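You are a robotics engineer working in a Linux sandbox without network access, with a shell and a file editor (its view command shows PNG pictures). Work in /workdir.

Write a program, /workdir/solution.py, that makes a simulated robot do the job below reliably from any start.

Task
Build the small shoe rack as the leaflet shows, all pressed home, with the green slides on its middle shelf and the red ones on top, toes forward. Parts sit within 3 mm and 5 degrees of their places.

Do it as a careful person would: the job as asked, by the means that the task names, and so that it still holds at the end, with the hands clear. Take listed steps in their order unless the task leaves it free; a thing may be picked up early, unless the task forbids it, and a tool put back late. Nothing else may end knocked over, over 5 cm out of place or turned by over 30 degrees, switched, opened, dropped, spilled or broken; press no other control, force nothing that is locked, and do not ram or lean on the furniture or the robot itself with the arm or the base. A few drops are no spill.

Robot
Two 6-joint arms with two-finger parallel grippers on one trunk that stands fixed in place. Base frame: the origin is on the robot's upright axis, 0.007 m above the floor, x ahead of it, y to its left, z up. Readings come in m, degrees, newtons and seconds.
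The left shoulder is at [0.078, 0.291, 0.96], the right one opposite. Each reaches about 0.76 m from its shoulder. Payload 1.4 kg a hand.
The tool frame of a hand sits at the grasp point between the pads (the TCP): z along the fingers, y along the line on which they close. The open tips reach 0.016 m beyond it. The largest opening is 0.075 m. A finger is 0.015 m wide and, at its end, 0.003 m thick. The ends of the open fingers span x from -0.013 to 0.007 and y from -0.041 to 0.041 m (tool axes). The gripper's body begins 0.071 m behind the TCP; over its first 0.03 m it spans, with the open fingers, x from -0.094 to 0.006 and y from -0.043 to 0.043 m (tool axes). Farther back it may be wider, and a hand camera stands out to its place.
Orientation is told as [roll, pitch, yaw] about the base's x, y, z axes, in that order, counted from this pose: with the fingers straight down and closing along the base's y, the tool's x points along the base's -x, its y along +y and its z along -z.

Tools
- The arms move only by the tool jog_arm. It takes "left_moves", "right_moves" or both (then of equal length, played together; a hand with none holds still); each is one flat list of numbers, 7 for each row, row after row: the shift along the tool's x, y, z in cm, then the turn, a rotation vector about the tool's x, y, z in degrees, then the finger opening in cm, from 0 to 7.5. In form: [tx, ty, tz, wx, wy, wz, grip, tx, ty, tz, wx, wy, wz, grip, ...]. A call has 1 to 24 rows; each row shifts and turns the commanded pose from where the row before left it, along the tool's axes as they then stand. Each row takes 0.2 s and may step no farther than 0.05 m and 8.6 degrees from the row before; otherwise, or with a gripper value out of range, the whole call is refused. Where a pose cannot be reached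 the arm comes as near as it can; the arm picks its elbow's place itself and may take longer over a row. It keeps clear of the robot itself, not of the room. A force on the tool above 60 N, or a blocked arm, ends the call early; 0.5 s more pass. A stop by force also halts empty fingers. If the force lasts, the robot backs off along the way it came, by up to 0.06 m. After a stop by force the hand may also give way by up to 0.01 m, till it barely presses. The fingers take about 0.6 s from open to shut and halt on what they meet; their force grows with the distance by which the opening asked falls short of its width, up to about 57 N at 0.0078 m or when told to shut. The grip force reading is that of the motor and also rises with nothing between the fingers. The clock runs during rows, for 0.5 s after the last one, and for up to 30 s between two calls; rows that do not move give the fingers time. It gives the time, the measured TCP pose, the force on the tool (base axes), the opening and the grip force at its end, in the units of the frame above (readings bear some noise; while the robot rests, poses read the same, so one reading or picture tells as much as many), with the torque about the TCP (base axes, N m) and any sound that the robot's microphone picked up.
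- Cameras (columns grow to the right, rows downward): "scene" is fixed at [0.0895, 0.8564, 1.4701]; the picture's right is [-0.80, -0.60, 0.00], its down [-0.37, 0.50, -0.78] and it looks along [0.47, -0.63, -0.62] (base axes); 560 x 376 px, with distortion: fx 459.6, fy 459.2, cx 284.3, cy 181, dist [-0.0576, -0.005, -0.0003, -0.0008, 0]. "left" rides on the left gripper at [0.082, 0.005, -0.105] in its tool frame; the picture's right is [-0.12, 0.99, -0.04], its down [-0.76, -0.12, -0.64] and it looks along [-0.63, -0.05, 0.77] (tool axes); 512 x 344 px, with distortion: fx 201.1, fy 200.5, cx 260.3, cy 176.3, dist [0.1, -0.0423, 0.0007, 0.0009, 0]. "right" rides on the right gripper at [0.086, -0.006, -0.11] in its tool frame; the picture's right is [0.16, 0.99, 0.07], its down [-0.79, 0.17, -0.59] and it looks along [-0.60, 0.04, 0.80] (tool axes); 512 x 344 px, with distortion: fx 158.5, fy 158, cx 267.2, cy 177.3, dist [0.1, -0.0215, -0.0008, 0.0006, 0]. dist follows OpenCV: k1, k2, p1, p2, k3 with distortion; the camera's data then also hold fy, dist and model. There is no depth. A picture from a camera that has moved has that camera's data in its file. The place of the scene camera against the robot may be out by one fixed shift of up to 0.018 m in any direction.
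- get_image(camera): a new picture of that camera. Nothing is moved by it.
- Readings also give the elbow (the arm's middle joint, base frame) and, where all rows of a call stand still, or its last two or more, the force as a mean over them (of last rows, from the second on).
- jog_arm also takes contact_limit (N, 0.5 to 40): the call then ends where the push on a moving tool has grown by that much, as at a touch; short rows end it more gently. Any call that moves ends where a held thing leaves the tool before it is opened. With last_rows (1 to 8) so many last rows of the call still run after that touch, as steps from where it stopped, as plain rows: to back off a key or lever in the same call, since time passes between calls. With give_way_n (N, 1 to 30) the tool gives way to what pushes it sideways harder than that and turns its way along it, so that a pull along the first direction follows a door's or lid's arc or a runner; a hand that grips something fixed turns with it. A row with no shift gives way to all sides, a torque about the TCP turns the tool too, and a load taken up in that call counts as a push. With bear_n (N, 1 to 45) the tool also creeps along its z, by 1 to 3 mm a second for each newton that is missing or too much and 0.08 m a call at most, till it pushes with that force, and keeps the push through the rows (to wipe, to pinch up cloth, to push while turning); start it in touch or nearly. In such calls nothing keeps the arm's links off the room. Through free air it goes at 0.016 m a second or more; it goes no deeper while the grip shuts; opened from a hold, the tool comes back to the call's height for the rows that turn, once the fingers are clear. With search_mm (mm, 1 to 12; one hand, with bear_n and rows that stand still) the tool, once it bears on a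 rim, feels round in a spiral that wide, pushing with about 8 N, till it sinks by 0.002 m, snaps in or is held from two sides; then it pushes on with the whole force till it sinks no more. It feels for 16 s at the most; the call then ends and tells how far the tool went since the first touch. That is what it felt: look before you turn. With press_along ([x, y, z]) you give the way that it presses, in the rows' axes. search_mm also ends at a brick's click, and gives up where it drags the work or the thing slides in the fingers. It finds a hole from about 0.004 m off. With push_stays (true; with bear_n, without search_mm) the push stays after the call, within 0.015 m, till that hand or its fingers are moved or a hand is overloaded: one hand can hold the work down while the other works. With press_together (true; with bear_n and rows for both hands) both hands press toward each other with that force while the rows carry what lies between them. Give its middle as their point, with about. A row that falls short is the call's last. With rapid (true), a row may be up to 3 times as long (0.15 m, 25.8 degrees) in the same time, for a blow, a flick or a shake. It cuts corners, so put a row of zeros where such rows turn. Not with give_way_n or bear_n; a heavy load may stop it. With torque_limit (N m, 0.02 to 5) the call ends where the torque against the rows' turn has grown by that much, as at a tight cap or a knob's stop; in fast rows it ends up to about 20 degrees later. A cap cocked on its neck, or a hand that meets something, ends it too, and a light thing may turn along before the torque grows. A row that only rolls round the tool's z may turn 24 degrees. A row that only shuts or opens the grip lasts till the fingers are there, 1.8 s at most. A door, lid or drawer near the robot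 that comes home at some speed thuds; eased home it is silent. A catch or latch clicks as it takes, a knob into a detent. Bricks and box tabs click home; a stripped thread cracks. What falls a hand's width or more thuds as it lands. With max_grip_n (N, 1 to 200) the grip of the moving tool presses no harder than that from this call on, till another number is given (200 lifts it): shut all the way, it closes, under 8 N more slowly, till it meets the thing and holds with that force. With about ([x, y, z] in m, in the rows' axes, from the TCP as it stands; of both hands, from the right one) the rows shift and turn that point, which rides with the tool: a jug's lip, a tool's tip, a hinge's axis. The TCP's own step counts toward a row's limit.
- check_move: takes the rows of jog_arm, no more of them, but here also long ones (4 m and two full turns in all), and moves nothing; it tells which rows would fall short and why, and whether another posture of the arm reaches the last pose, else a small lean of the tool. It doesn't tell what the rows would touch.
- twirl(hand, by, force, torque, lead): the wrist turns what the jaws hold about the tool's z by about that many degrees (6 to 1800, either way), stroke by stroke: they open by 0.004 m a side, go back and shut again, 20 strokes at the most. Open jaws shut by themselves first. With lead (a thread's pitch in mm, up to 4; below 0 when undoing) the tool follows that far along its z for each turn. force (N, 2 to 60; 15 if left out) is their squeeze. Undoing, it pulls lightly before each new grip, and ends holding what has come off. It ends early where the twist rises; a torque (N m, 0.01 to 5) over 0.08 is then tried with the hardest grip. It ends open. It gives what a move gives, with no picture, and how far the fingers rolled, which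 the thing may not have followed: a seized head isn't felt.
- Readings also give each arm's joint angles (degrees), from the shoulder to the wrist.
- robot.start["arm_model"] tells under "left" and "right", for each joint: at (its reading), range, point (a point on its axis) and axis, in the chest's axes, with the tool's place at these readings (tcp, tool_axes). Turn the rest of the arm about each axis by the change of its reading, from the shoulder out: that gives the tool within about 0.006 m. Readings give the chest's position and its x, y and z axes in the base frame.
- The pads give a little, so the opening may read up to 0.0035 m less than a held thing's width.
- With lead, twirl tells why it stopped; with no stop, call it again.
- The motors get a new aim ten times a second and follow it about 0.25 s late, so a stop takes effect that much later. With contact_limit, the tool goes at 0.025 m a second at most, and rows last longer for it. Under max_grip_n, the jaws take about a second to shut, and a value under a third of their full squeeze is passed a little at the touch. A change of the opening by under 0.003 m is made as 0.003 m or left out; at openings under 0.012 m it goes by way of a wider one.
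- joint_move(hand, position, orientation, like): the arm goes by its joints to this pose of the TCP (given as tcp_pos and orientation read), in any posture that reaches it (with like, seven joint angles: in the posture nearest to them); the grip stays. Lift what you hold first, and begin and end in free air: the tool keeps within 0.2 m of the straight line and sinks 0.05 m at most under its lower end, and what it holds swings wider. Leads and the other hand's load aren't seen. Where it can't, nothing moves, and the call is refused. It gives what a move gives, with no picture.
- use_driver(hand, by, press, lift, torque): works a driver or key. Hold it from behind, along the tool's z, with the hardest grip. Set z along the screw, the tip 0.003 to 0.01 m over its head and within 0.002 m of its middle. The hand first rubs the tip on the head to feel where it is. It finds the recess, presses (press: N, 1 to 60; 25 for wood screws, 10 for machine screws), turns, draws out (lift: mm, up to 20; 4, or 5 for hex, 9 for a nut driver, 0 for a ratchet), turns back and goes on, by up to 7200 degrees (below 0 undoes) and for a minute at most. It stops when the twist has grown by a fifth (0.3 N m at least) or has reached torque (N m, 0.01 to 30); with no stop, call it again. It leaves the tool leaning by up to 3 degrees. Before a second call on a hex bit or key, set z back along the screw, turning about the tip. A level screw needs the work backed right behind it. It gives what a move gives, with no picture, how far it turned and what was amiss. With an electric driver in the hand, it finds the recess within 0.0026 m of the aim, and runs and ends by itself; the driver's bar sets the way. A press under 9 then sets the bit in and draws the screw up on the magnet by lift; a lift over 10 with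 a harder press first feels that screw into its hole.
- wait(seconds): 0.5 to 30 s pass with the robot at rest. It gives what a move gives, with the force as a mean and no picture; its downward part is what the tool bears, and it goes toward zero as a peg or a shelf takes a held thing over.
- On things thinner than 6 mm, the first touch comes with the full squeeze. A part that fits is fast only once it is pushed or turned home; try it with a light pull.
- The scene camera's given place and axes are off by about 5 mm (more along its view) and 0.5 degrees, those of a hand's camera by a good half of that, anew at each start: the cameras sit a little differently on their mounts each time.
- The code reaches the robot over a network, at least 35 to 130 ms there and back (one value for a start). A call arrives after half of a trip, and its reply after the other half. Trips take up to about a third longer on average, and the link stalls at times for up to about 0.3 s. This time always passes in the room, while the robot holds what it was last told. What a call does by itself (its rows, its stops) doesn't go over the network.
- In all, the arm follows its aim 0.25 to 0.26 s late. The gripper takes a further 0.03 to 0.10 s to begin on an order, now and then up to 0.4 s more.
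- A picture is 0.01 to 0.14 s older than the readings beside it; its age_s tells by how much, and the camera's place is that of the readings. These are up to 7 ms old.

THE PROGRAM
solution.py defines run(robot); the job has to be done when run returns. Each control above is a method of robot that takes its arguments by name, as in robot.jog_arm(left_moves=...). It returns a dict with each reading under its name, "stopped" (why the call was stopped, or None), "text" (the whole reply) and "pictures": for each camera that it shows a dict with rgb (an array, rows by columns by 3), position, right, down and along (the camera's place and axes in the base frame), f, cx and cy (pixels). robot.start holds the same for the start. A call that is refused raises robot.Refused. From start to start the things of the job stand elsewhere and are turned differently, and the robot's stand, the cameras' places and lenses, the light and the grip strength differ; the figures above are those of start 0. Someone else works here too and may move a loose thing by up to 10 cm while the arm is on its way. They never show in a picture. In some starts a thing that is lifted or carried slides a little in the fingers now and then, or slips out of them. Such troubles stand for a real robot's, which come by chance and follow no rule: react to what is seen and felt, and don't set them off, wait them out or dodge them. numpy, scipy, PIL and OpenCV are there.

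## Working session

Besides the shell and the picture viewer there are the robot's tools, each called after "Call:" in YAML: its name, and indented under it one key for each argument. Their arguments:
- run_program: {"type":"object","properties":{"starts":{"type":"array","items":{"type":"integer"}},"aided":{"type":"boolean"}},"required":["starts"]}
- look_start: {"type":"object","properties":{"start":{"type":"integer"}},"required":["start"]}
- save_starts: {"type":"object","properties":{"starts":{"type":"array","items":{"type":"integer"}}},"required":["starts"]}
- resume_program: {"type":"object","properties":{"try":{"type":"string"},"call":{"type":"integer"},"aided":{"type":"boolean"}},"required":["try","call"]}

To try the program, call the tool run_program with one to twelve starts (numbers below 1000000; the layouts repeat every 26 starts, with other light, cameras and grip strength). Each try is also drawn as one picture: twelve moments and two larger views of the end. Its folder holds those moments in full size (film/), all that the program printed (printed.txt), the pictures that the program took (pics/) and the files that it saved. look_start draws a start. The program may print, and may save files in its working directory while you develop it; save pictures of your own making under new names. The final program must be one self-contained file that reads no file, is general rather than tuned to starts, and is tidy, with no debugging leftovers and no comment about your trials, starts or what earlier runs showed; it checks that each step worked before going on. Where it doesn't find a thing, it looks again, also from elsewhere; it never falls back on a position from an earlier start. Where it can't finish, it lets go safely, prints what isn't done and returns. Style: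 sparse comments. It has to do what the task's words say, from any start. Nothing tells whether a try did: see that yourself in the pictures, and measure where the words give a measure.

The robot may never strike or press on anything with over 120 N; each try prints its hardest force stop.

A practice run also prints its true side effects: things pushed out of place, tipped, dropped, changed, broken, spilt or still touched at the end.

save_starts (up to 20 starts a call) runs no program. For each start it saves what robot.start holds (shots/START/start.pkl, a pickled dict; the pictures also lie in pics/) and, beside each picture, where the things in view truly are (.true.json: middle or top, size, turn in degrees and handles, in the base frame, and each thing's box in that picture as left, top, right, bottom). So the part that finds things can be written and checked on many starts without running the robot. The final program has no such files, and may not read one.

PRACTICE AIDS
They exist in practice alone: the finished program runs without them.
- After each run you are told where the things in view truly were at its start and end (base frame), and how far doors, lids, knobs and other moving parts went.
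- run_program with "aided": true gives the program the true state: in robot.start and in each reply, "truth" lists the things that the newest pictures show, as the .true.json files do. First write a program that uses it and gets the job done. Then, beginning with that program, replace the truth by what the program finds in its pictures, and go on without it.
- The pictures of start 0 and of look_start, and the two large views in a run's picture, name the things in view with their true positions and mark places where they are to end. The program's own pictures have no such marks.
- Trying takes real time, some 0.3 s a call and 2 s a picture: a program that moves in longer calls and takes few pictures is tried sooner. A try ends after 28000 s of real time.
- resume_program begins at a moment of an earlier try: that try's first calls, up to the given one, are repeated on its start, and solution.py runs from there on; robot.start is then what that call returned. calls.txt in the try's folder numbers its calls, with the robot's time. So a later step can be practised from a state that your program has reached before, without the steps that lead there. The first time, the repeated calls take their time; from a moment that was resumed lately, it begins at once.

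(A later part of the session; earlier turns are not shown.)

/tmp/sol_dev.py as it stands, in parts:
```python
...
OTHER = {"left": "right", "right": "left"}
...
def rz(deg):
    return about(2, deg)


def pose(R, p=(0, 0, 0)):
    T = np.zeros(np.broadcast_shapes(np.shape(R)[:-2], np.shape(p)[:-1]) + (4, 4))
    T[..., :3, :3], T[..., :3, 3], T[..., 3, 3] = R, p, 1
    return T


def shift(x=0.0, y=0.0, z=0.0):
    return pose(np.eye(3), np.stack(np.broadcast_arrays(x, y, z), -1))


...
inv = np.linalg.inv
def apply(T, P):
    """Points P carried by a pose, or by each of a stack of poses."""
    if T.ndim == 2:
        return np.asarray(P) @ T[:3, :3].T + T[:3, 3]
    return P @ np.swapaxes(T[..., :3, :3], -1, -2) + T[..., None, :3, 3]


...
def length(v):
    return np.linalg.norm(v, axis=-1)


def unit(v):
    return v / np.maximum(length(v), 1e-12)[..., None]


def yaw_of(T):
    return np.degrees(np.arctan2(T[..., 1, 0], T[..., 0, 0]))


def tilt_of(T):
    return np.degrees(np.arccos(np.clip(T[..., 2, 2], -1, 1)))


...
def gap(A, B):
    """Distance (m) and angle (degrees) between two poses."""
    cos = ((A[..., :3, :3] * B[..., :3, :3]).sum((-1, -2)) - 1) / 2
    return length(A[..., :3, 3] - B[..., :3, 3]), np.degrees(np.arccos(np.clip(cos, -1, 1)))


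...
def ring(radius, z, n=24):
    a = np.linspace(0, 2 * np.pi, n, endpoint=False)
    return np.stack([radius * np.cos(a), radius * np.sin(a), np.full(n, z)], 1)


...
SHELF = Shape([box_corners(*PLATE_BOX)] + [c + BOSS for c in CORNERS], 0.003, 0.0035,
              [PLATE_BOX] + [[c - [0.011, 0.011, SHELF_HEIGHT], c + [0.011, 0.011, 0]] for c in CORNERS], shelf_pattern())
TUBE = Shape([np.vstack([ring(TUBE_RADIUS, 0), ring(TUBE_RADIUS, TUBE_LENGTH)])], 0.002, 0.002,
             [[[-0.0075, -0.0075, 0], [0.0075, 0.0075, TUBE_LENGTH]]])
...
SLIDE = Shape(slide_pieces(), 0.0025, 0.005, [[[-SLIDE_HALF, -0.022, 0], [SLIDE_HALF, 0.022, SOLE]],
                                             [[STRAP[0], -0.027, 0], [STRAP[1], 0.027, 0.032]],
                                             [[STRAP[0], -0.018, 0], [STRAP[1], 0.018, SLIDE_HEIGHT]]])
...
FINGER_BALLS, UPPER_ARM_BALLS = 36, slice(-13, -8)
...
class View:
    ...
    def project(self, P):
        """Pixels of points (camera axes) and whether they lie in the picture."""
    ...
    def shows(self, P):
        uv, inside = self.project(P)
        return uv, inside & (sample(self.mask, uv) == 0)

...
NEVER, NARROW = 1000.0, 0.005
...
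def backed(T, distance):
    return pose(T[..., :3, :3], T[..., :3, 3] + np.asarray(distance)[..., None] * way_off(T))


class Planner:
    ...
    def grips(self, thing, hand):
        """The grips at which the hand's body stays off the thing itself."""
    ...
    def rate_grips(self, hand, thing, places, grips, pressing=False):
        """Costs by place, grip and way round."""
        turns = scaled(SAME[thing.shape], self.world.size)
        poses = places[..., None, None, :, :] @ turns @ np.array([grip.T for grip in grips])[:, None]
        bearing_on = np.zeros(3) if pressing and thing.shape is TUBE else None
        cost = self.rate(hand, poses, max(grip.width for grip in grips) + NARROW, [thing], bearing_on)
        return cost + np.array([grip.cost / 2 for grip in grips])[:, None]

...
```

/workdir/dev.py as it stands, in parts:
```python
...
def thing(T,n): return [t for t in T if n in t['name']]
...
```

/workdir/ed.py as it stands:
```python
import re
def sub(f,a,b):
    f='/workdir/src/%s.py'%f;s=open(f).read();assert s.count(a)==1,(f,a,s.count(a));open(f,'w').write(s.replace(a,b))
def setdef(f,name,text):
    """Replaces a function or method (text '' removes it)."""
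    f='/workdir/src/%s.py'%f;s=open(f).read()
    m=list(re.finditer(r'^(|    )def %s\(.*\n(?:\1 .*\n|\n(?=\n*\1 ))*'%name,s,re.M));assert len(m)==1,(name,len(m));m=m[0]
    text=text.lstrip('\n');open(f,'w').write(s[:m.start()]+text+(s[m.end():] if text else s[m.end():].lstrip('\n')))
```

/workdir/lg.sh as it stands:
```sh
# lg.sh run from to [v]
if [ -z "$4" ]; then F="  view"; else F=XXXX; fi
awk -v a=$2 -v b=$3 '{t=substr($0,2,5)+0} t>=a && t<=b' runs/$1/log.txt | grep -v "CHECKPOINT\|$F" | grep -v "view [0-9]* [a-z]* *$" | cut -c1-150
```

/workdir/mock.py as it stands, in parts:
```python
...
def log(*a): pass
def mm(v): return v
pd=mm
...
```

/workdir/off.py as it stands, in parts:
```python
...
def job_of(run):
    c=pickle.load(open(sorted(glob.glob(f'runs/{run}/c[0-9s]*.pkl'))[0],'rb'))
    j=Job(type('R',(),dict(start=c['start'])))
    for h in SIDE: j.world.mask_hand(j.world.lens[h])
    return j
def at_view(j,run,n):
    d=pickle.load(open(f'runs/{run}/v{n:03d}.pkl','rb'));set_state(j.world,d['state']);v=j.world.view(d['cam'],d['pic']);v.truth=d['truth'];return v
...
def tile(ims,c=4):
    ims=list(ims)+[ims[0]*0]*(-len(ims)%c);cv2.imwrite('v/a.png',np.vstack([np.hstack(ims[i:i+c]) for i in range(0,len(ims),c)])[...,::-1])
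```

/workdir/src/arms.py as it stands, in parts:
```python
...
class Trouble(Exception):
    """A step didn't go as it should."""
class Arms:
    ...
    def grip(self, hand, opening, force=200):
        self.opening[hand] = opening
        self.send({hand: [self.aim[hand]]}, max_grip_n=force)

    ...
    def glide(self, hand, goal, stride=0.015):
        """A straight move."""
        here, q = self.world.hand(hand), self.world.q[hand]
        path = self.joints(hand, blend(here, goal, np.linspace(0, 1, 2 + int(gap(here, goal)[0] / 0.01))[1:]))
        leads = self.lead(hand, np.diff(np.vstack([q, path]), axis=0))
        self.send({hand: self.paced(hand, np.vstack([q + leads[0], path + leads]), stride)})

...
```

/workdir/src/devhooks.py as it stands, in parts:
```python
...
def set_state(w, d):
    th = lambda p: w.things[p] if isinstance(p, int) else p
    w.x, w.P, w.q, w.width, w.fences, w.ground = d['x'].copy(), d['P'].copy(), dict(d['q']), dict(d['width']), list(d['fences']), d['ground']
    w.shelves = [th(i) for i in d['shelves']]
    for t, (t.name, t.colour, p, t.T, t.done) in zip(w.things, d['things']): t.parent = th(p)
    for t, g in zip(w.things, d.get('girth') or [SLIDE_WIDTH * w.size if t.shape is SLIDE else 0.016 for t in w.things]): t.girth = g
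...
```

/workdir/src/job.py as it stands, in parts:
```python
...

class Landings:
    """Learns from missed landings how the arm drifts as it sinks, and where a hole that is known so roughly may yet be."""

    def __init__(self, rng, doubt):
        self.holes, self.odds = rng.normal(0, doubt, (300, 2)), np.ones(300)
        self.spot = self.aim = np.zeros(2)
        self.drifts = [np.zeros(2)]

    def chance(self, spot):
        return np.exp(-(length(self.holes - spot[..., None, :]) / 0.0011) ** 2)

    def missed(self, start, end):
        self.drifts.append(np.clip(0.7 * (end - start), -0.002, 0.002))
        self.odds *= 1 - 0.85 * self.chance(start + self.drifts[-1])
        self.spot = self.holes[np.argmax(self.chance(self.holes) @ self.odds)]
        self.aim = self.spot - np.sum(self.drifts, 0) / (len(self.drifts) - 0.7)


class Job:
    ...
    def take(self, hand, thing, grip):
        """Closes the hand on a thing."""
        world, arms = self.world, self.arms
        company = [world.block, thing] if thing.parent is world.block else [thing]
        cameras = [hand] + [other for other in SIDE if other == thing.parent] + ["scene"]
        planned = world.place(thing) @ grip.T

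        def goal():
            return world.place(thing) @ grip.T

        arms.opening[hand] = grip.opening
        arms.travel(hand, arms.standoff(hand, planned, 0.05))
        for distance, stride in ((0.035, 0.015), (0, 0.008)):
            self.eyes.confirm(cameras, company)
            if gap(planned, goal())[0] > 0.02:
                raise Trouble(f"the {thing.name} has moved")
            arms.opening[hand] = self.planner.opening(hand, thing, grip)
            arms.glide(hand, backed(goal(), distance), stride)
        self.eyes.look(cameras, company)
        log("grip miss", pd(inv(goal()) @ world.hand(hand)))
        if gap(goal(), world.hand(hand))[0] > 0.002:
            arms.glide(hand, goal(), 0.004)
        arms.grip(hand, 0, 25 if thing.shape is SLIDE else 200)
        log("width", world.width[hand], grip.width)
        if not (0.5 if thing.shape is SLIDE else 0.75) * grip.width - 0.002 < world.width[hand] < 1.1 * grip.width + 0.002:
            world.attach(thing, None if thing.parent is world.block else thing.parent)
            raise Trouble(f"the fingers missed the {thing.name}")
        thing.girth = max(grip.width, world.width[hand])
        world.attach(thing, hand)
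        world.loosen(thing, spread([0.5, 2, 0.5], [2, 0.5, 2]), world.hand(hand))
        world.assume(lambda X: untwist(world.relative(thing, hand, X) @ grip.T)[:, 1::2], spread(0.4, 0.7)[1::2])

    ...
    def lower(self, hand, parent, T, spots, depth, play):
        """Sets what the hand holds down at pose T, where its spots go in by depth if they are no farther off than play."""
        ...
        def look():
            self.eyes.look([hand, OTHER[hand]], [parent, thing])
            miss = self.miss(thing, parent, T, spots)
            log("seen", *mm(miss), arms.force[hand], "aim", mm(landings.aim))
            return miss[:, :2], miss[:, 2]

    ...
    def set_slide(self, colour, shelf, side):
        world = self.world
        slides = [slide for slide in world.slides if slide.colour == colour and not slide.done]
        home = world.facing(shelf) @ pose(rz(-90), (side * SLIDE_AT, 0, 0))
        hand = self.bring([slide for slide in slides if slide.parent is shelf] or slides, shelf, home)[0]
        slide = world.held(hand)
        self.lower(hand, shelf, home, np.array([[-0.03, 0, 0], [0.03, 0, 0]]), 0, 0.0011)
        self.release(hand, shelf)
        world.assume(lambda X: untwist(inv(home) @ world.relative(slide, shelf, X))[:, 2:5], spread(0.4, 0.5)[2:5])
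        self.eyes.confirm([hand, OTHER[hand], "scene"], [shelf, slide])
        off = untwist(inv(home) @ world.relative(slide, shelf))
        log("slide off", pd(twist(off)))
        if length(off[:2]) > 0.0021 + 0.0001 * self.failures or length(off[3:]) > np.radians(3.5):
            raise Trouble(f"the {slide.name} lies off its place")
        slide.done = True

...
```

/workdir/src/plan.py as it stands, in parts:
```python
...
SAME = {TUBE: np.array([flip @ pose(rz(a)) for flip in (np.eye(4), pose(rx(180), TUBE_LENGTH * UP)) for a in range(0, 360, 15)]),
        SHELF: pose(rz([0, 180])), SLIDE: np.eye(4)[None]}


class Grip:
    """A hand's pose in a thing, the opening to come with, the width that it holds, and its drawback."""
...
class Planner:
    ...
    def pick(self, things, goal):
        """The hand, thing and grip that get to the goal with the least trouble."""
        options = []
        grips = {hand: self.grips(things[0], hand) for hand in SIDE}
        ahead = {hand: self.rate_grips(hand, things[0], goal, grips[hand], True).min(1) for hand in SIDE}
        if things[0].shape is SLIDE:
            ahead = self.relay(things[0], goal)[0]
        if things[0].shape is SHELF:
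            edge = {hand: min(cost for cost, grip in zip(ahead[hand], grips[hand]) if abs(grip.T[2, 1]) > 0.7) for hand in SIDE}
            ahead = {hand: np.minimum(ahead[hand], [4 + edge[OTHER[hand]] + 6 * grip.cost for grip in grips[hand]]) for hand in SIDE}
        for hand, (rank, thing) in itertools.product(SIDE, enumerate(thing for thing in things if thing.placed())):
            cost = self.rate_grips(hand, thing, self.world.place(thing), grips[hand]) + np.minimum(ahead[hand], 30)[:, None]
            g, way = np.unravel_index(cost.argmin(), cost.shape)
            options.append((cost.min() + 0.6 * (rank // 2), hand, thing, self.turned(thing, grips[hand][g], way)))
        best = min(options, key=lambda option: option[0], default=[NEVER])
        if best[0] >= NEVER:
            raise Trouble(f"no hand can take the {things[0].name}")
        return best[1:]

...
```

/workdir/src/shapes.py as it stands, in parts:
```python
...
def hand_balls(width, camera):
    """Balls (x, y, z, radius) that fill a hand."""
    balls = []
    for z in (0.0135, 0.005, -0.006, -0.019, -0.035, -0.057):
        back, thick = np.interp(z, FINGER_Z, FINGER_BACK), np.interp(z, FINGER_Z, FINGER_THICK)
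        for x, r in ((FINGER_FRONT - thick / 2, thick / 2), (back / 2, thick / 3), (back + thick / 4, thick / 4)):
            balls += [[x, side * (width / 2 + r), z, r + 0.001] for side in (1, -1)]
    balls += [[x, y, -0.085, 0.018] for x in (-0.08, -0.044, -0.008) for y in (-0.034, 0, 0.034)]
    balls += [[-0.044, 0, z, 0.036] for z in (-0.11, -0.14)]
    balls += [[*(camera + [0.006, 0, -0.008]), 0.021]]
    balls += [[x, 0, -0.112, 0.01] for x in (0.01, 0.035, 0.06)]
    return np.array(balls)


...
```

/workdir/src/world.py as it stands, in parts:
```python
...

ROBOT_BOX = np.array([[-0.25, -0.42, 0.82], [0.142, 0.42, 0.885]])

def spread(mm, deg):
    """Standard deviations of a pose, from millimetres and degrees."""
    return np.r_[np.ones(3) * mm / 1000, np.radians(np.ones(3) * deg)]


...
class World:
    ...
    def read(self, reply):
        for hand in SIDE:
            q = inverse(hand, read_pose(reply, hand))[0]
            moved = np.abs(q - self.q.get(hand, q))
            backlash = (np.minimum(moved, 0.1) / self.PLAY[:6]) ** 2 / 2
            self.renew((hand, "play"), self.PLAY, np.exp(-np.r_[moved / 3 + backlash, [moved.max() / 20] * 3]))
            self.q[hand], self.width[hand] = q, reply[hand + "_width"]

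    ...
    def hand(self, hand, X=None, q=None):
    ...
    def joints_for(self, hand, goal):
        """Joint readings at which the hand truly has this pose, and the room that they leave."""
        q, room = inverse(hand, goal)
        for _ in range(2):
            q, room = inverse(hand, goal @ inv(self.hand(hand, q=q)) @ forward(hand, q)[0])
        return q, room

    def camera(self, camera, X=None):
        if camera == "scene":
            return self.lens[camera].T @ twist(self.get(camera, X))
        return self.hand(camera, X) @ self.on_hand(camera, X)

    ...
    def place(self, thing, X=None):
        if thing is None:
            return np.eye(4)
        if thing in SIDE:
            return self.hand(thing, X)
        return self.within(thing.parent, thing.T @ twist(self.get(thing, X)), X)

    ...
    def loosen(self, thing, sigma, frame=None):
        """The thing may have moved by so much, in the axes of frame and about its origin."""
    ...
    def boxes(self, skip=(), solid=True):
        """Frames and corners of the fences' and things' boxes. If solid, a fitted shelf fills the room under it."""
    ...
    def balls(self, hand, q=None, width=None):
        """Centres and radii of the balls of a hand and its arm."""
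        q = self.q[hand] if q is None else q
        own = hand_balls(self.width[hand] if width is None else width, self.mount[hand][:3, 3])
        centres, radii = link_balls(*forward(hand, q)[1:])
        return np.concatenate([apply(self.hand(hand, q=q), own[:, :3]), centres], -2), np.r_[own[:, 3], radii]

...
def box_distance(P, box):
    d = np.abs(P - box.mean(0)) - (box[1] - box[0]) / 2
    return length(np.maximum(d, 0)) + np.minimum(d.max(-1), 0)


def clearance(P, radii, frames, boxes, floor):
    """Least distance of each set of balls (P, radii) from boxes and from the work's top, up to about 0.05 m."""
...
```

View /workdir/v/a.png

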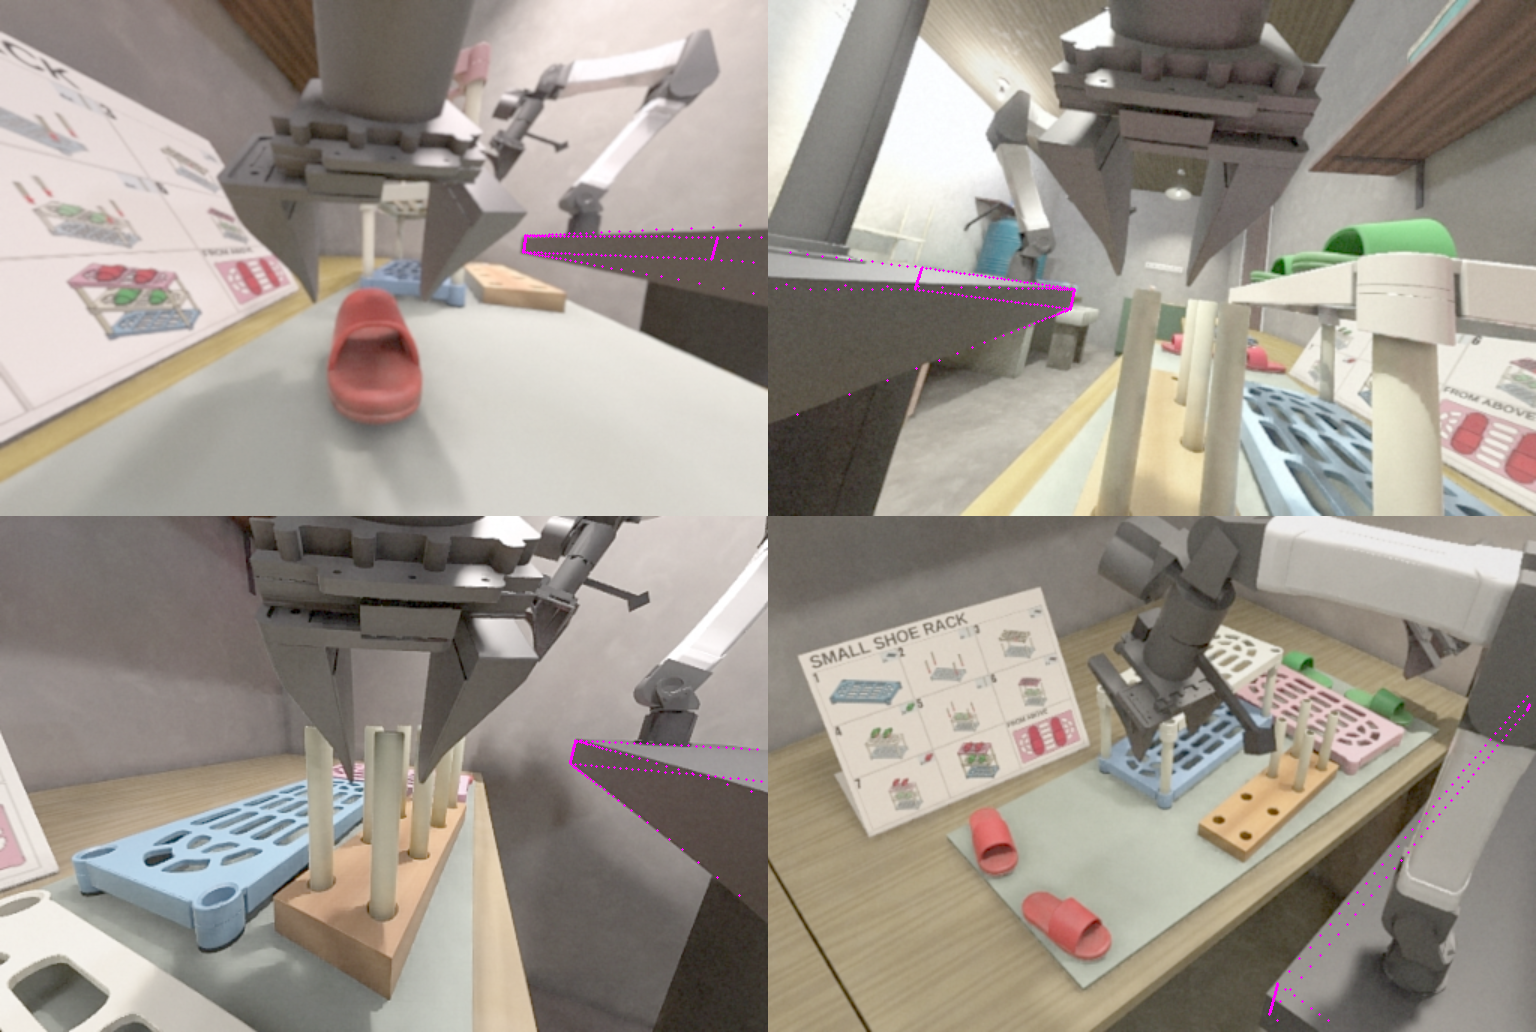

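```bash
cd /workdir && cat > t24.py <<'E'
exec(open('off.py').read())
rows=[]
for run in ['034_start125','034_start107','034_start114','032_start71']:
    j=job_of(run);w=j.world
    for f in sorted(glob.glob(f'runs/{run}/v*.pkl')):
        d=pickle.load(open(f,'rb'))
        if d['cam']=='scene': continue
        set_state(w,d['state']);C=w.camera(d['cam']);c,r=w.balls(OTHER[d['cam']])
        P=apply(inv(C),c[47:48]);uv,ok=w.lens[d['cam']].shows(P+np.array([[0,0,0],[.03,0,0],[-.03,0,0],[0,.03,0],[0,-.03,0]]))
        if ok.all() and abs(uv[0,0]-256)<180: rows.append((length(P[0]),run,int(f[-7:-4]),unit(apply(inv(w.camera(OTHER[d['cam']])),C[:3,3])).round(2)))
rows.sort(key=lambda r:r[0]);ims=[];last=[]
for r in rows:
    if any(length(r[3]-l)<0.4 for l in last): continue
    last.append(r[3]);print(r)
    j=job_of(r[1]);w=j.world;v=at_view(j,r[1],r[2]);c,rad=w.balls(OTHER[v.camera]);P=apply(inv(w.camera(v.camera)),c)
    cc=v.project(P[47:48])[0][0];k=400/(0.13/P[47,2]*v.f[0])
    im=cv2.warpAffine(np.uint8(255*(v.rgb/255)**.6),np.array([[k,0,200-k*cc[0]],[0,k,200-k*cc[1]]]),(400,400),flags=cv2.INTER_CUBIC)
    for b in range(47,51):
        A=np.linalg.svd(P[b][None])[2][1:];uv,ok=v.project(P[b]+ring(rad[b],0,40)[:,:2]@A)
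        for u in uv[ok]: cv2.circle(im,tuple(int(x) for x in (u-cc)*k+200),1,(255,0,255),-1)
    ims.append(im[::-1,::-1])
    if len(ims)==8: break
tile(ims,4)
E
python t24.py
```

```text
(np.float64(0.2073597486098037), '034_start125', 197, array([-0.77, -0.23, -0.59]))
(np.float64(0.2244988595392135), '032_start71', 165, array([-0.02, -0.37, -0.93]))
(np.float64(0.22937653205878794), '032_start71', 18, array([ 0.72,  0.63, -0.28]))
(np.float64(0.23447072829166565), '034_start125', 168, array([-0.97, -0.08, -0.22]))
(np.float64(0.24063841946792008), '032_start71', 99, array([ 0.11,  0.55, -0.83]))
(np.float64(0.26579468650926563), '034_start125', 188, array([-0.92,  0.01,  0.39]))
(np.float64(0.2774713590699778), '032_start71', 262, array([ 0.94, -0.11,  0.34]))
(np.float64(0.28006099215197133), '032_start71', 216, array([ 0.95,  0.33, -0.01]))
```

View /workdir/v/a.png

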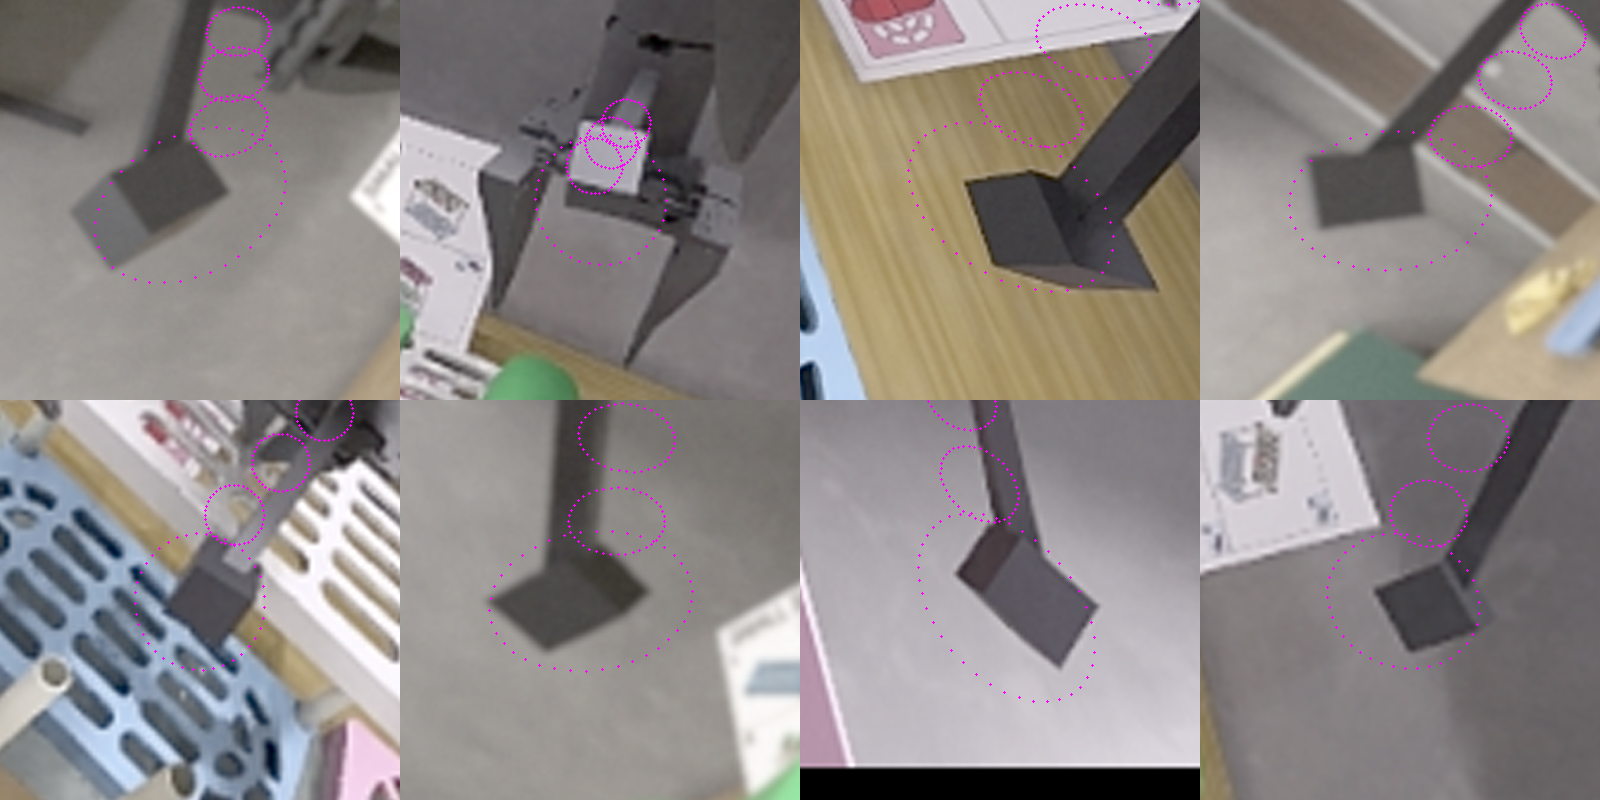

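```bash
cd /workdir && mkdir -p old/src7 && cp src/*.py old/src7/ && python - <<'E'
from ed import *
sub('shapes','camera + [0.006, 0, -0.008]), 0.021','camera + [0.006, 0, -0.016]), 0.02')
sub('shapes','[[x, 0, -0.112, 0.01] for x in (0.01, 0.035, 0.06)]','[[x, camera[1] / 2, -0.127, 0.01] for x in (0.01, 0.035, 0.06)]')
sub('world','[[-0.25, -0.42, 0.82], [0.142, 0.42, 0.885]]','[[-0.25, -0.425, 0.795], [0.165, 0.425, 0.865]]')
E
python t24.py >/dev/null
```

```text
(no output)
```

View /workdir/v/a.png

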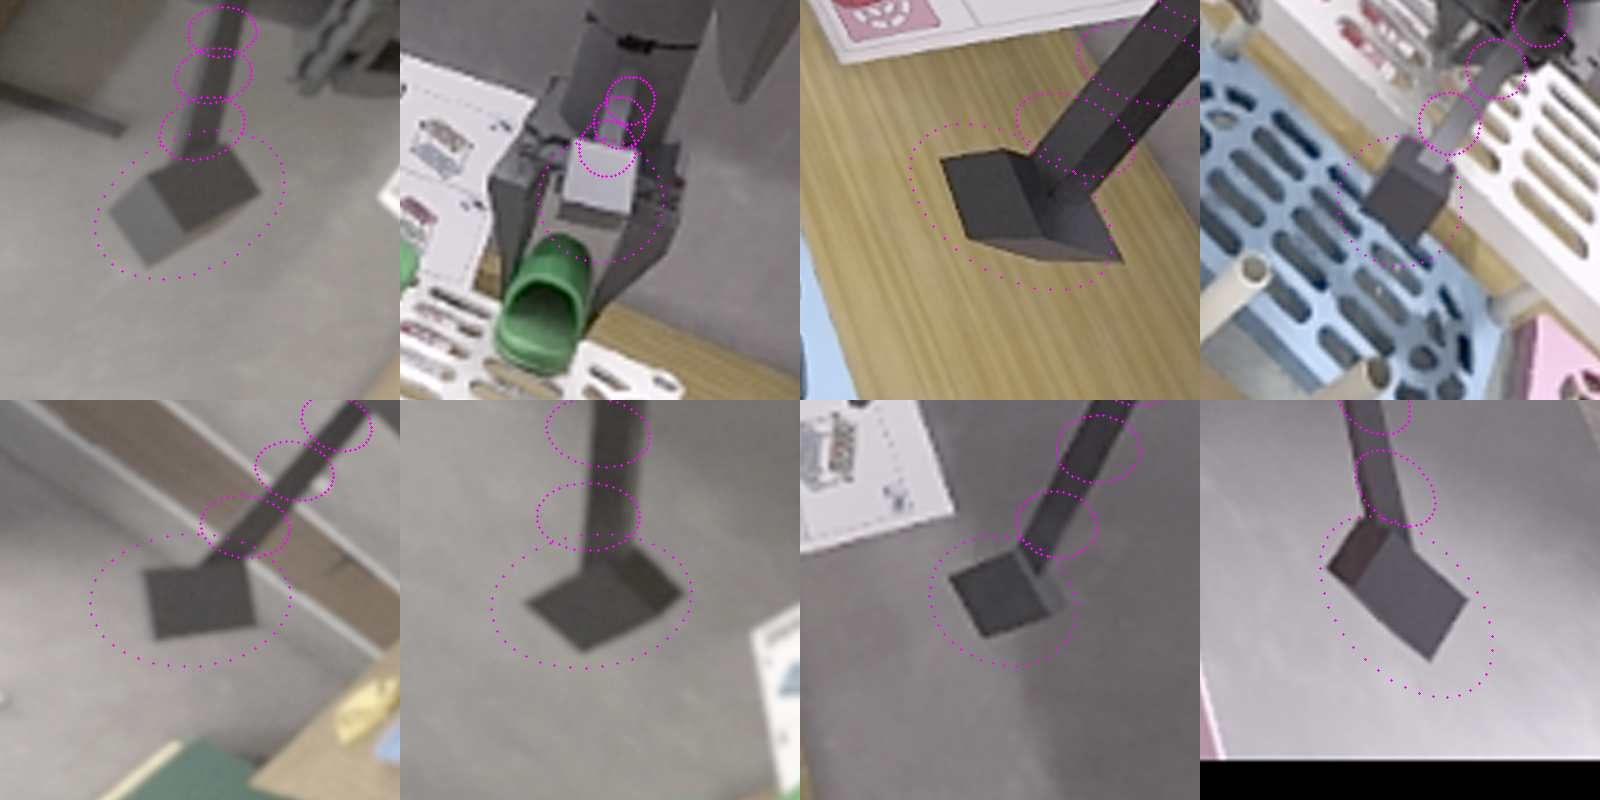

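```bash
cd /workdir && bash lg.sh 034_start127 500 580 | head -20; cat > t24.py <<'E'
exec(open('off.py').read())
run='034_start127';j=job_of(run);w=j.world;set_state(w,pickle.load(open(f'runs/{run}/c6.pkl','rb'))['state'])
th=w.slides[1];p=j.planner;print(w.place(th)[:3,3],yaw_of(w.place(th)),w.size)
for h in ['right']:
  for g in p.grips(th,h):
    out=[]
    for d in (0,0.04):
        q,room=w.joints_for(h,backed(w.place(th)@g.T,d));c,r=w.balls(h,q,g.width+NARROW);r[:FINGER_BALLS]-=0.006
        fr,bx=w.boxes([th]);ds=[(box_distance(apply(f,c),b)-r) for f,b in zip(fr,bx)];k,b=np.unravel_index(np.argmin(ds),np.shape(ds))
        out.append('room %.0f clear %.0f box %d ball %d floor %.0f'%(room,1000*np.min(ds),k,b,1000*(c[:,2]-r-w.floor).min()))
    if room>-10: print('%.1f tilt %.0f'%(g.cost,180-tilt_of(g.T)),q.round(),out)
E
python t24.py
```

```text
[  500 #406] seen [-0.5  1.7  8.7] [-0.5  1.4  8.5] [-0.4  1.  -0.3] aim [0. 0.]
[  503 #409] seen [-0.9  0.1  2.8] [-0.9 -1.1  2.5] [ 0.   0.2 -0.1] aim [0. 0.]
[  507 #412] seen [0.2 1.1 3.8] [0.2 1.2 2.8] [-0.3 -0.3  0.1] aim [0. 0.]
[  509 #415] seen [0.6 0.5 0.1] [ 0.6  0.5 -0. ] [-0.1 -0.6  1.9] aim [0. 0.]
[  509 #415] > release right cream shelf0
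[  514 #421] slide off [-1.7 -1.3 -0.2] [ 0.13 -0.15 -0.18]
[  514 #421] STEP 6 a green slide
[  514 #421] TROUBLE no hand can take the green slide
[  514 #421] > draw_back
[  522 #427] TROUBLE no hand can take the green slide
[  522 #427] > draw_back
[  529 #433] TROUBLE no hand can take the green slide
[  529 #433] > draw_back
[  536 #439] TROUBLE no hand can take the green slide
[  536 #439] > draw_back
[  542 #445] TROUBLE no hand can take the green slide
[  542 #445] > draw_back
[  549 #451] TROUBLE no hand can take the green slide
[  549 #451] > draw_back
[  556 #457] TROUBLE no hand can take the green slide
[ 0.5454 -0.2888  0.7554] -7.525041482349155 1.0385252445739843
0.0 tilt 15 [-0. 56. 57. 54. -2.  9.] ['room 41 clear -13 box 1 ball 62 floor 14', 'room 34 clear -13 box 1 ball 62 floor 54']
0.7 tilt 15 [ 0. 52. 64. 51. -3.  9.] ['room 44 clear -1 box 1 ball 62 floor 14', 'room 37 clear -0 box 1 ball 62 floor 54']
0.2 tilt 25 [ 0. 46. 78. 34. -4.  9.] ['room 61 clear 1 box 14 ball 12 floor 14', 'room 54 clear 20 box 1 ball 62 floor 54']
1.0 tilt 25 [ 1. 43. 83. 32. -4.  9.] ['room 63 clear 1 box 14 ball 12 floor 14', 'room 56 clear 24 box 14 ball 0 floor 54']
0.5 tilt 33 [ 1. 40. 91. 19. -5.  9.] ['room 73 clear 1 box 14 ball 12 floor 15', 'room 69 clear 24 box 14 ball 0 floor 55']
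1.2 tilt 33 [ 1. 38. 95. 17. -6.  9.] ['room 76 clear 1 box 14 ball 12 floor 15', 'room 71 clear 24 box 14 ball 0 floor 55']
0.6 tilt 37 [ 1. 38. 97. 11. -6.  9.] ['room 75 clear 1 box 14 ball 12 floor 15', 'room 77 clear 25 box 14 ball 0 floor 55']
1.3 tilt 37 [  1.  36. 101.   9.  -6.   9.] ['room 72 clear 1 box 14 ball 12 floor 15', 'room 74 clear 24 box 14 ball 0 floor 55']
0.7 tilt 41 [  1.  36. 102.   4.  -7.   8.] ['room 71 clear 1 box 14 ball 12 floor 16', 'room 73 clear 25 box 14 ball 0 floor 56']
1.4 tilt 41 [  2.  34. 106.   2.  -7.   9.] ['room 68 clear 1 box 14 ball 12 floor 16', 'room 69 clear 25 box 14 ball 0 floor 56']
0.8 tilt 45 [  2.  35. 107.  -4.  -8.   8.] ['room 67 clear 1 box 14 ball 12 floor 16', 'room 68 clear 25 box 14 ball 0 floor 56']
1.5 tilt 45 [  2.  33. 110.  -5.  -8.   8.] ['room 63 clear 1 box 14 ball 12 floor 16', 'room 65 clear 25 box 14 ball 0 floor 56']
0.8 tilt 49 [  2.  34. 111. -12.  -8.   8.] ['room 63 clear 1 box 14 ball 12 floor 17', 'room 64 clear 26 box 18 ball 0 floor 57']
1.6 tilt 49 [  2.  32. 115. -13.  -8.   8.] ['room 59 clear 1 box 14 ball 12 floor 17', 'room 60 clear 26 box 14 ball 0 floor 57']
0.9 tilt 53 [  2.  33. 115. -19.  -9.   7.] ['room 59 clear 1 box 14 ball 12 floor 10', 'room 60 clear 27 box 18 ball 0 floor 50']
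1.7 tilt 53 [  2.  32. 119. -21.  -9.   8.] ['room 55 clear 1 box 14 ball 12 floor 10', 'room 56 clear 26 box 14 ball 0 floor 50']
1.1 tilt 57 [  2.  34. 119. -27.  -9.   7.] ['room 53 clear 1 box 14 ball 12 floor -1', 'room 56 clear 27 box 18 ball 0 floor 39']
1.8 tilt 57 [  3.  32. 123. -29. -10.   7.] ['room 51 clear 1 box 14 ball 12 floor -1', 'room 52 clear 27 box 14 ball 0 floor 39']
1.1 tilt 61 [  3.  34. 123. -35. -10.   6.] ['room 45 clear 1 box 14 ball 12 floor -11', 'room 52 clear 28 box 18 ball 0 floor 29']
1.9 tilt 61 [  3.  33. 126. -37. -10.   7.] ['room 43 clear 1 box 14 ball 12 floor -11', 'room 49 clear 28 box 14 ball 0 floor 29']
1.2 tilt 65 [  3.  35. 126. -43. -11.   6.] ['room 37 clear 1 box 14 ball 12 floor -22', 'room 45 clear 28 box 14 ball 47 floor 18']
2.0 tilt 65 [  3.  34. 129. -45. -11.   6.] ['room 35 clear 1 box 14 ball 12 floor -22', 'room 43 clear 28 box 14 ball 47 floor 18']
1.4 tilt 69 [  3.  37. 128. -52. -11.   5.] ['room 29 clear 1 box 14 ball 18 floor -32', 'room 36 clear 27 box 14 ball 47 floor 8']
2.1 tilt 69 [  4.  36. 131. -53. -12.   5.] ['room 27 clear 1 box 14 ball 18 floor -32', 'room 35 clear 28 box 14 ball 47 floor 8']
1.4 tilt 73 [  3.  40. 130. -60. -12.   4.] ['room 21 clear -1 box 14 ball 18 floor -42', 'room 28 clear 27 box 14 ball 47 floor -2']
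2.2 tilt 73 [  4.  38. 133. -62. -12.   4.] ['room 19 clear -1 box 14 ball 18 floor -42', 'room 26 clear 27 box 14 ball 47 floor -2']
11.3 tilt 22 [  5.  59.  53.  59. -19.  11.] ['room 35 clear -9 box 1 ball 62 floor 9', 'room 29 clear -9 box 1 ball 62 floor 49']
8.7 tilt 17 [  3.  56.  57.  56. -11.  10.] ['room 39 clear -8 box 1 ball 62 floor 14', 'room 32 clear -8 box 1 ball 62 floor 54']
8.7 tilt 17 [-3. 53. 63. 51.  6.  9.] ['room 44 clear -6 box 1 ball 62 floor 14', 'room 37 clear -6 box 1 ball 62 floor 54']
11.3 tilt 22 [-5. 52. 65. 49. 14.  8.] ['room 46 clear -5 box 1 ball 62 floor 9', 'room 39 clear -5 box 1 ball 62 floor 49']
11.3 tilt 34 [  6.  43.  84.  28. -21.   7.] ['room 67 clear 1 box 14 ball 12 floor 10', 'room 60 clear 20 box 14 ball 0 floor 50']
8.7 tilt 31 [  4.  42.  86.  26. -13.   8.] ['room 69 clear 1 box 14 ball 12 floor 14', 'room 62 clear 24 box 14 ball 0 floor 54']
8.7 tilt 31 [-2. 40. 90. 22.  3. 11.] ['room 73 clear 2 box 14 ball 6 floor 14', 'room 66 clear 33 box 14 ball 0 floor 54']
11.3 tilt 34 [-5. 40. 91. 19. 12. 12.] ['room 74 clear 2 box 14 ball 0 floor 10', 'room 69 clear 38 box 14 ball 0 floor 50']
11.3 tilt 41 [  7.  38.  96.  12. -22.   4.] ['room 66 clear 1 box 14 ball 12 floor 11', 'room 66 clear 21 box 14 ball 0 floor 51']
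8.7 tilt 39 [  4.  37.  98.  11. -14.   6.] ['room 74 clear 1 box 14 ball 12 floor 15', 'room 74 clear 24 box 14 ball 0 floor 55']
8.7 tilt 39 [ -2.  35. 101.   7.   2.  11.] ['room 72 clear 2 box 14 ball 6 floor 15', 'room 74 clear 33 box 14 ball 0 floor 55']
11.3 tilt 41 [ -4.  35. 103.   5.  10.  14.] ['room 71 clear 2 box 14 ball 0 floor 11', 'room 72 clear 38 box 14 ball 0 floor 51']
11.3 tilt 48 [  7.  35. 106.  -3. -23.   1.] ['room 65 clear 0 box 14 ball 18 floor 12', 'room 65 clear 22 box 14 ball 0 floor 52']
8.7 tilt 47 [  5.  34. 108.  -4. -15.   5.] ['room 65 clear 1 box 14 ball 12 floor 16', 'room 67 clear 25 box 14 ball 0 floor 56']
8.7 tilt 47 [ -1.  32. 111.  -8.  -0.  12.] ['room 63 clear 2 box 14 ball 6 floor 16', 'room 64 clear 34 box 14 ball 0 floor 56']
11.3 tilt 48 [ -4.  33. 112. -10.   7.  16.] ['room 62 clear 2 box 14 ball 0 floor 12', 'room 63 clear 39 box 14 ball 0 floor 52']
12.0 tilt 20 [ 1. 41. 86. 35. -4. 10.] ['room 59 clear 6 box 14 ball 12 floor 10', 'room 53 clear 20 box 14 ball 0 floor 50']
12.0 tilt 25 [ 1. 37. 94. 26. -4. 10.] ['room 69 clear 6 box 14 ball 12 floor 10', 'room 62 clear 20 box 14 ball 0 floor 50']
12.0 tilt 30 [  2.  34. 101.  17.  -5.  10.] ['room 71 clear 6 box 14 ball 12 floor 10', 'room 71 clear 20 box 14 ball 0 floor 50']
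12.0 tilt 35 [  2.  31. 108.   8.  -6.  10.] ['room 65 clear 4 box 14 ball 18 floor 10', 'room 67 clear 20 box 14 ball 0 floor 50']
12.0 tilt 40 [  2.  29. 115.  -1.  -7.   9.] ['room 59 clear 3 box 14 ball 18 floor 10', 'room 60 clear 20 box 14 ball 0 floor 50']
12.0 tilt 45 [  3.  28. 120. -11.  -8.   9.] ['room 53 clear 2 box 14 ball 18 floor 10', 'room 55 clear 20 box 14 ball 0 floor 50']
12.0 tilt 20 [ 1. 38. 91. 33. -4. 10.] ['room 62 clear 6 box 14 ball 12 floor 10', 'room 55 clear 20 box 14 ball 0 floor 50']
12.0 tilt 25 [ 2. 34. 99. 24. -5. 10.] ['room 71 clear 6 box 14 ball 12 floor 10', 'room 64 clear 20 box 14 ball 0 floor 50']
12.0 tilt 30 [  2.  31. 106.  15.  -6.  10.] ['room 66 clear 6 box 14 ball 12 floor 10', 'room 69 clear 20 box 14 ball 0 floor 50']
12.0 tilt 35 [  3.  28. 113.   6.  -7.  10.] ['room 60 clear 4 box 14 ball 18 floor 10', 'room 62 clear 20 box 14 ball 0 floor 50']
12.0 tilt 40 [  3.  27. 119.  -3.  -8.  10.] ['room 54 clear 3 box 14 ball 18 floor 10', 'room 56 clear 20 box 14 ball 0 floor 50']
12.0 tilt 45 [  3.  25. 125. -12.  -9.   9.] ['room 49 clear 2 box 14 ball 18 floor 10', 'room 50 clear 20 box 14 ball 0 floor 50']
```

```bash
cd /workdir && cat t23.py; python t23.py 034 | tail -50; cat mockall.sh; cat mock.py
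```

```text
"""slide placement: seen before release, estimate after, truth before/after (slide frame, mm)"""
exec(open('off.py').read())
import re
R=[]
for run in sorted(sum([glob.glob('runs/%s*'%a) for a in sys.argv[1:]],[])):
    L=open(run+'/log.txt').read().split('\n')
    for i,l in enumerate(L):
        if 'slide off' not in l: continue
        k=max(k for k in range(i) if '] seen' in L[k]);num=lambda s:[float(x) for x in re.findall(r'-?\d+\.\d*',s)]
        seen=np.array(num(L[k])[:6]).reshape(2,3).mean(0);off=num(l)[:2];hand=L[k+1].split('release')[1].split()[0];sh='pink' if 'pink' in L[k+1] else 'cream'
        def tr(a):
            n=int(re.search(r'view (\d+)',L[a]).group(1));d=pickle.load(open(f'{run}/v{n:03d}.pkl','rb'));T=d['truth']
            S=[u for u in T if sh in u['name']]
            if not S: return np.full(2,np.nan),0
            S=S[0];s=d['state']['x'][0];yaw=wrap(S['yaw']+90,180)+180;o=[(rz(-yaw)@np.subtract(u['centre'],S['centre']))[:2] for u in T if {'pink':'red','cream':'green'}[sh] in u['name']]
            o=[(c-[0,sg*SLIDE_AT*s],sg) for c in o for sg in (1,-1)];return [(1000*c,sg) for c,sg in o if length(c)<.01],yaw
        (a,yaw),(b,_)=tr(k-1),tr(i-1)
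        if not yaw or not _: continue
        key=(run,sh);first=key not in [r[0] for r in R]
        sg=b[0][1] if len(b)==1 else -[r[1] for r in R if r[0]==key][0] if not first else 0
        a=[c for c,s in a if s==sg];b=[c for c,s in b if s==sg]
        if a and b: R.append((key,sg,np.r_[SIDE[hand],(rz(-yaw)@seen)[:2],off,a[0],b[0]]))
A=np.array([r[2] for r in R]);np.set_printoptions(precision=2)
for h in (1,-1):
  B=A[A[:,0]==h];print(h,len(B))
  for n,D in (('seen-true',B[:,1:3]-B[:,5:7]),('after-true',B[:,3:5]-B[:,7:9]),('true move',B[:,7:9]-B[:,5:7]),('est move',B[:,3:5]-B[:,1:3]),('seen',B[:,1:3]),('after',B[:,3:5]),('final true',B[:,7:9])): print('  ',n,D.mean(0),D.std(0),np.abs(D).max(0))
1 42
   seen-true [0.03 0.07] [0.98 0.71] [3.22 2.19]
   after-true [-0.07  0.04] [0.72 0.4 ] [1.74 0.96]
   true move [-0.85  0.36] [0.72 0.71] [2.19 2.88]
   est move [-0.95  0.32] [0.78 0.73] [2.44 2.37]
   seen [ 0.08 -0.1 ] [0.57 0.55] [1.46 1.06]
   after [-0.87  0.22] [0.9  0.67] [2.4 2. ]
   final true [-0.8   0.19] [1.04 0.81] [3.04 1.82]
-1 4
   seen-true [ 0.15 -0.45] [0.21 0.5 ] [0.4  1.28]
   after-true [-0.28 -0.21] [0.48 0.3 ] [0.7  0.72]
   true move [-0.45 -0.79] [0.46 0.46] [1.   1.16]
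   est move [-0.88 -0.56] [0.67 0.41] [1.6 1. ]
   seen [-0.04 -0.12] [0.8  0.44] [1.05 0.6 ]
   after [-0.93 -0.68] [1.28 0.56] [2.6 1.3]
   final true [-0.65 -0.46] [0.93 0.81] [2.   1.16]
cd /workdir; python mock.py 0 2 4 6 8 10 12 14 16 18 20 22 24 > /tmp/m0 2>/tmp/e0 & python mock.py 1 3 5 7 9 11 13 15 17 19 21 23 25 > /tmp/m1 2>/tmp/e1; wait; sort -n /tmp/m0 /tmp/m1; tail -n 4 /tmp/e0 /tmp/e1
"""Kinematic dry run of the planner on the true layouts."""
import os,sys
os.environ['MODS']='kin shapes cam world arms eyes plan job';os.environ['OMP_NUM_THREADS']=os.environ['OPENBLAS_NUM_THREADS']='1'
exec(open('dev.py').read())
def log(*a): pass
def mm(v): return v
pd=mm
def world_from_truth(job,i):
    w=job.world;T=truth(i);s=thing(T,'blue')[0]['size'][0]/.3
    w.x[w.at['size']]=s;w.x[w.at['floor']]=thing(T,'blue')[0]['foot_top_z'][0]
    for sh,c in zip(w.shelves,('blue','cream','pink')):
        sh.name,sh.colour=c+' shelf',c;t=thing(T,c)[0];w.put(sh,None,pose(rz(t['yaw']),[*t['centre'][:2],w.floor+.03*s]),spread(1,1))
    B=thing(T,'block') or (i<14 and thing(truth(i+26),'block'))
    B=tpose(B[0],0) if B else w.place(w.shelves[0])@w.facing(w.shelves[0])@shift(y=-.168);B[2,3]=w.floor
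    w.put(w.block,None,B,spread(1,1))
    L=thing(T,'green')+thing(T,'red')
    if len(L)<4:
        for j in (i+26,i-26):
            if 0<=j<40: L+=[t for t in thing(truth(j),'slide') if min(length(np.subtract(t['centre'],u['centre'])[:2]) for u in L)>.05]
    for sl in w.slides:
        t=next((t for t in L if sl.colour in t['name']),None)
        if t: L.remove(t);w.put(sl,None,pose(rz(t['yaw']),[*t['centre'][:2],w.floor]),spread(1,1))
        else: sl.done=True
    w.mark_out()
    for h in SIDE: w.mask_hand(w.lens[h]);w.q[h]=job.arms.aim[h]=inverse(h,lookout(h,2))[0]
OUT=[];ROWS=[0]
def send(a,paths,**k):
    for h,p in paths.items(): a.aim[h]=a.world.q[h]=np.array(p[-1]);ROWS[0]+=len(p)+2.5
    for h in paths:
        if a.opening[h]>0: a.world.width[h]=a.opening[h]
Arms.send=send;Arms.STICKING=np.zeros(6)
def press(a,P,m):
    a.snaps+=1;f=min(19/np.abs(yielding(h,a.world.q[h],p)).max() for h,p in P.items())*len(P)
    if f<28: OUT.append('(%dN)'%f)
Arms.press=press
Eyes.look=lambda e,c,t,w=0: {u.root() for u in t}
otake=Job.take
def take(j,hand,th,grip):
    og=j.arms.grip
    def g(h,o,f=0): og(h,o);j.world.width[h]=o or grip.width-.001
    j.arms.grip=g
    try: otake(j,hand,th,grip)
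    finally: del j.arms.grip
    H=j.world.hand(hand);OUT.append('%s%d'%(hand[0],(180-tilt_of(H))*(1 if H[2,0]<.01 else -1)))
Job.take=take
def dry(i):
    job=Job(type('R',(),dict(start=start(i))));world_from_truth(job,i);OUT.clear();ROWS[0]=0;t=time.time()
    for name,f,a in job.steps():
        job.arms.snaps=0
        for k in range(2):
            try: f(*a);break
            except Trouble as e: OUT.append('<%s>'%e)
            except IndexError: OUT.append('<none>');break
        else: break
        OUT.append('|' if 'tube' not in name else '')
    print(i,' '.join(filter(None,OUT)),'%.0fs sim %.0fs cpu'%(ROWS[0]*.2,time.time()-t),flush=True)
    return job
if __name__=='__main__':
    for i in map(int,sys.argv[1:]): dry(i)
```

```bash
cd /workdir && python - <<'E'
from ed import *
sub('plan','''        SHELF: pose(rz([0, 180])), SLIDE: np.eye(4)[None]}
''','''        SHELF: pose(rz([0, 180])), SLIDE: np.eye(4)[None]}
# How far to the side the fingers may come down: a slide's soft, round strap makes way for them.
NUDGES = {TUBE: np.zeros(1), SHELF: np.zeros(1), SLIDE: np.array([0, -0.003, 0.003, -0.006, 0.006])}
''')
sub('plan','''            cost = self.rate_grips(hand, thing, self.world.place(thing), grips[hand]) + np.minimum(ahead[hand], 30)[:, None]
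''','''            nudges = NUDGES[thing.shape]
            cost = self.rate_grips(hand, thing, self.world.place(thing) @ shift(y=nudges), grips[hand])
            cost = (cost + 1500 * np.abs(nudges)[:, None, None]).min(0) + np.minimum(ahead[hand], 30)[:, None]
''')
setdef('plan','opening','''    def entry(self, hand, thing, grip):
        """The widest opening at which the fingers keep off the things around, and the hand's pose in the thing for it."""
        world, options = self.world, []
        for nudge, opening in itertools.product(NUDGES[thing.shape], np.linspace(grip.opening, grip.width + NARROW, 6)):
            T = shift(y=nudge) @ grip.T
            centres, radii = world.balls(hand, world.joints_for(hand, world.place(thing) @ T)[0], opening)
            clear = clearance(centres[:FINGER_BALLS], radii[:FINGER_BALLS], *world.boxes([thing]), 0)
            options.append((min(clear, 0.002) - abs(nudge) / 2, opening, T))
        return max(options, key=lambda option: option[0])[1:]
''')
sub('job','''        planned = world.place(thing) @ grip.T

        def goal():
            return world.place(thing) @ grip.T

''','''        planned = world.place(thing) @ grip.T
''')
sub('job','''            if gap(planned, goal())[0] > 0.02:
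                raise Trouble(f"the {thing.name} has moved")
            arms.opening[hand] = self.planner.opening(hand, thing, grip)
            arms.glide(hand, backed(goal(), distance), stride)
        self.eyes.look(cameras, company)
        log("grip miss", pd(inv(goal()) @ world.hand(hand)))
        if gap(goal(), world.hand(hand))[0] > 0.002:
            arms.glide(hand, goal(), 0.004)
''','''            if gap(planned, world.place(thing) @ grip.T)[0] > 0.02:
                raise Trouble(f"the {thing.name} has moved")
            arms.opening[hand], T = self.planner.entry(hand, thing, grip)
            arms.glide(hand, backed(world.place(thing) @ T, distance), stride)
        self.eyes.look(cameras, company)
        log("grip miss", pd(inv(world.place(thing) @ T) @ world.hand(hand)), "nudge", mm(gap(T, grip.T)[0]), mm(arms.opening[hand]))
        if gap(world.place(thing) @ T, world.hand(hand))[0] > 0.002 + gap(T, grip.T)[0]:
            arms.glide(hand, world.place(thing) @ T, 0.004)
''')
sub('job','world.loosen(thing, spread([0.5, 2, 0.5], [2, 0.5, 2]), world.hand(hand))','world.loosen(thing, spread([0.5, 2 + 1000 * gap(T, grip.T)[0], 0.5], [2, 0.5, 2]), world.hand(hand))')
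sub('job','''        self.lower(hand, shelf, home, np.array([[-0.03, 0, 0], [0.03, 0, 0]]), 0, 0.0011)
''','''        self.lower(hand, shelf, home @ shift(SPRING_BACK), np.array([[-0.03, 0, 0], [0.03, 0, 0]]), 0, 0.0011)
''')
sub('job','''

class Landings:''','''SPRING_BACK = 0.0008  # of a slide, towards its heel, when its strap is let go


class Landings:''')
E
sed -n 1,12p src/job.py; bash mockall.sh
```

```text
# ---------------------------------------------------------------- the job

PARKED = {"left": pose(tool_axes(40, 28), (0.22, 0.43, 1.05)), "right": pose(tool_axes(0, 28), (0.26, -0.31, 1.05))}
RAISED = {hand: pose(tool_axes(5 * side, 72), (0.3, 0.32 * side, 1.28)) for hand, side in SIDE.items()}
SPRING_BACK = 0.0008  # of a slide, towards its heel, when its strap is let go


class Landings:
    """Learns from missed landings how the arm drifts as it sinks, and where a hole that is known so roughly may yet be."""
Still running in the background as job /tmp/bash_jobs.1000/86d29d290c4b (pid 9314).
```

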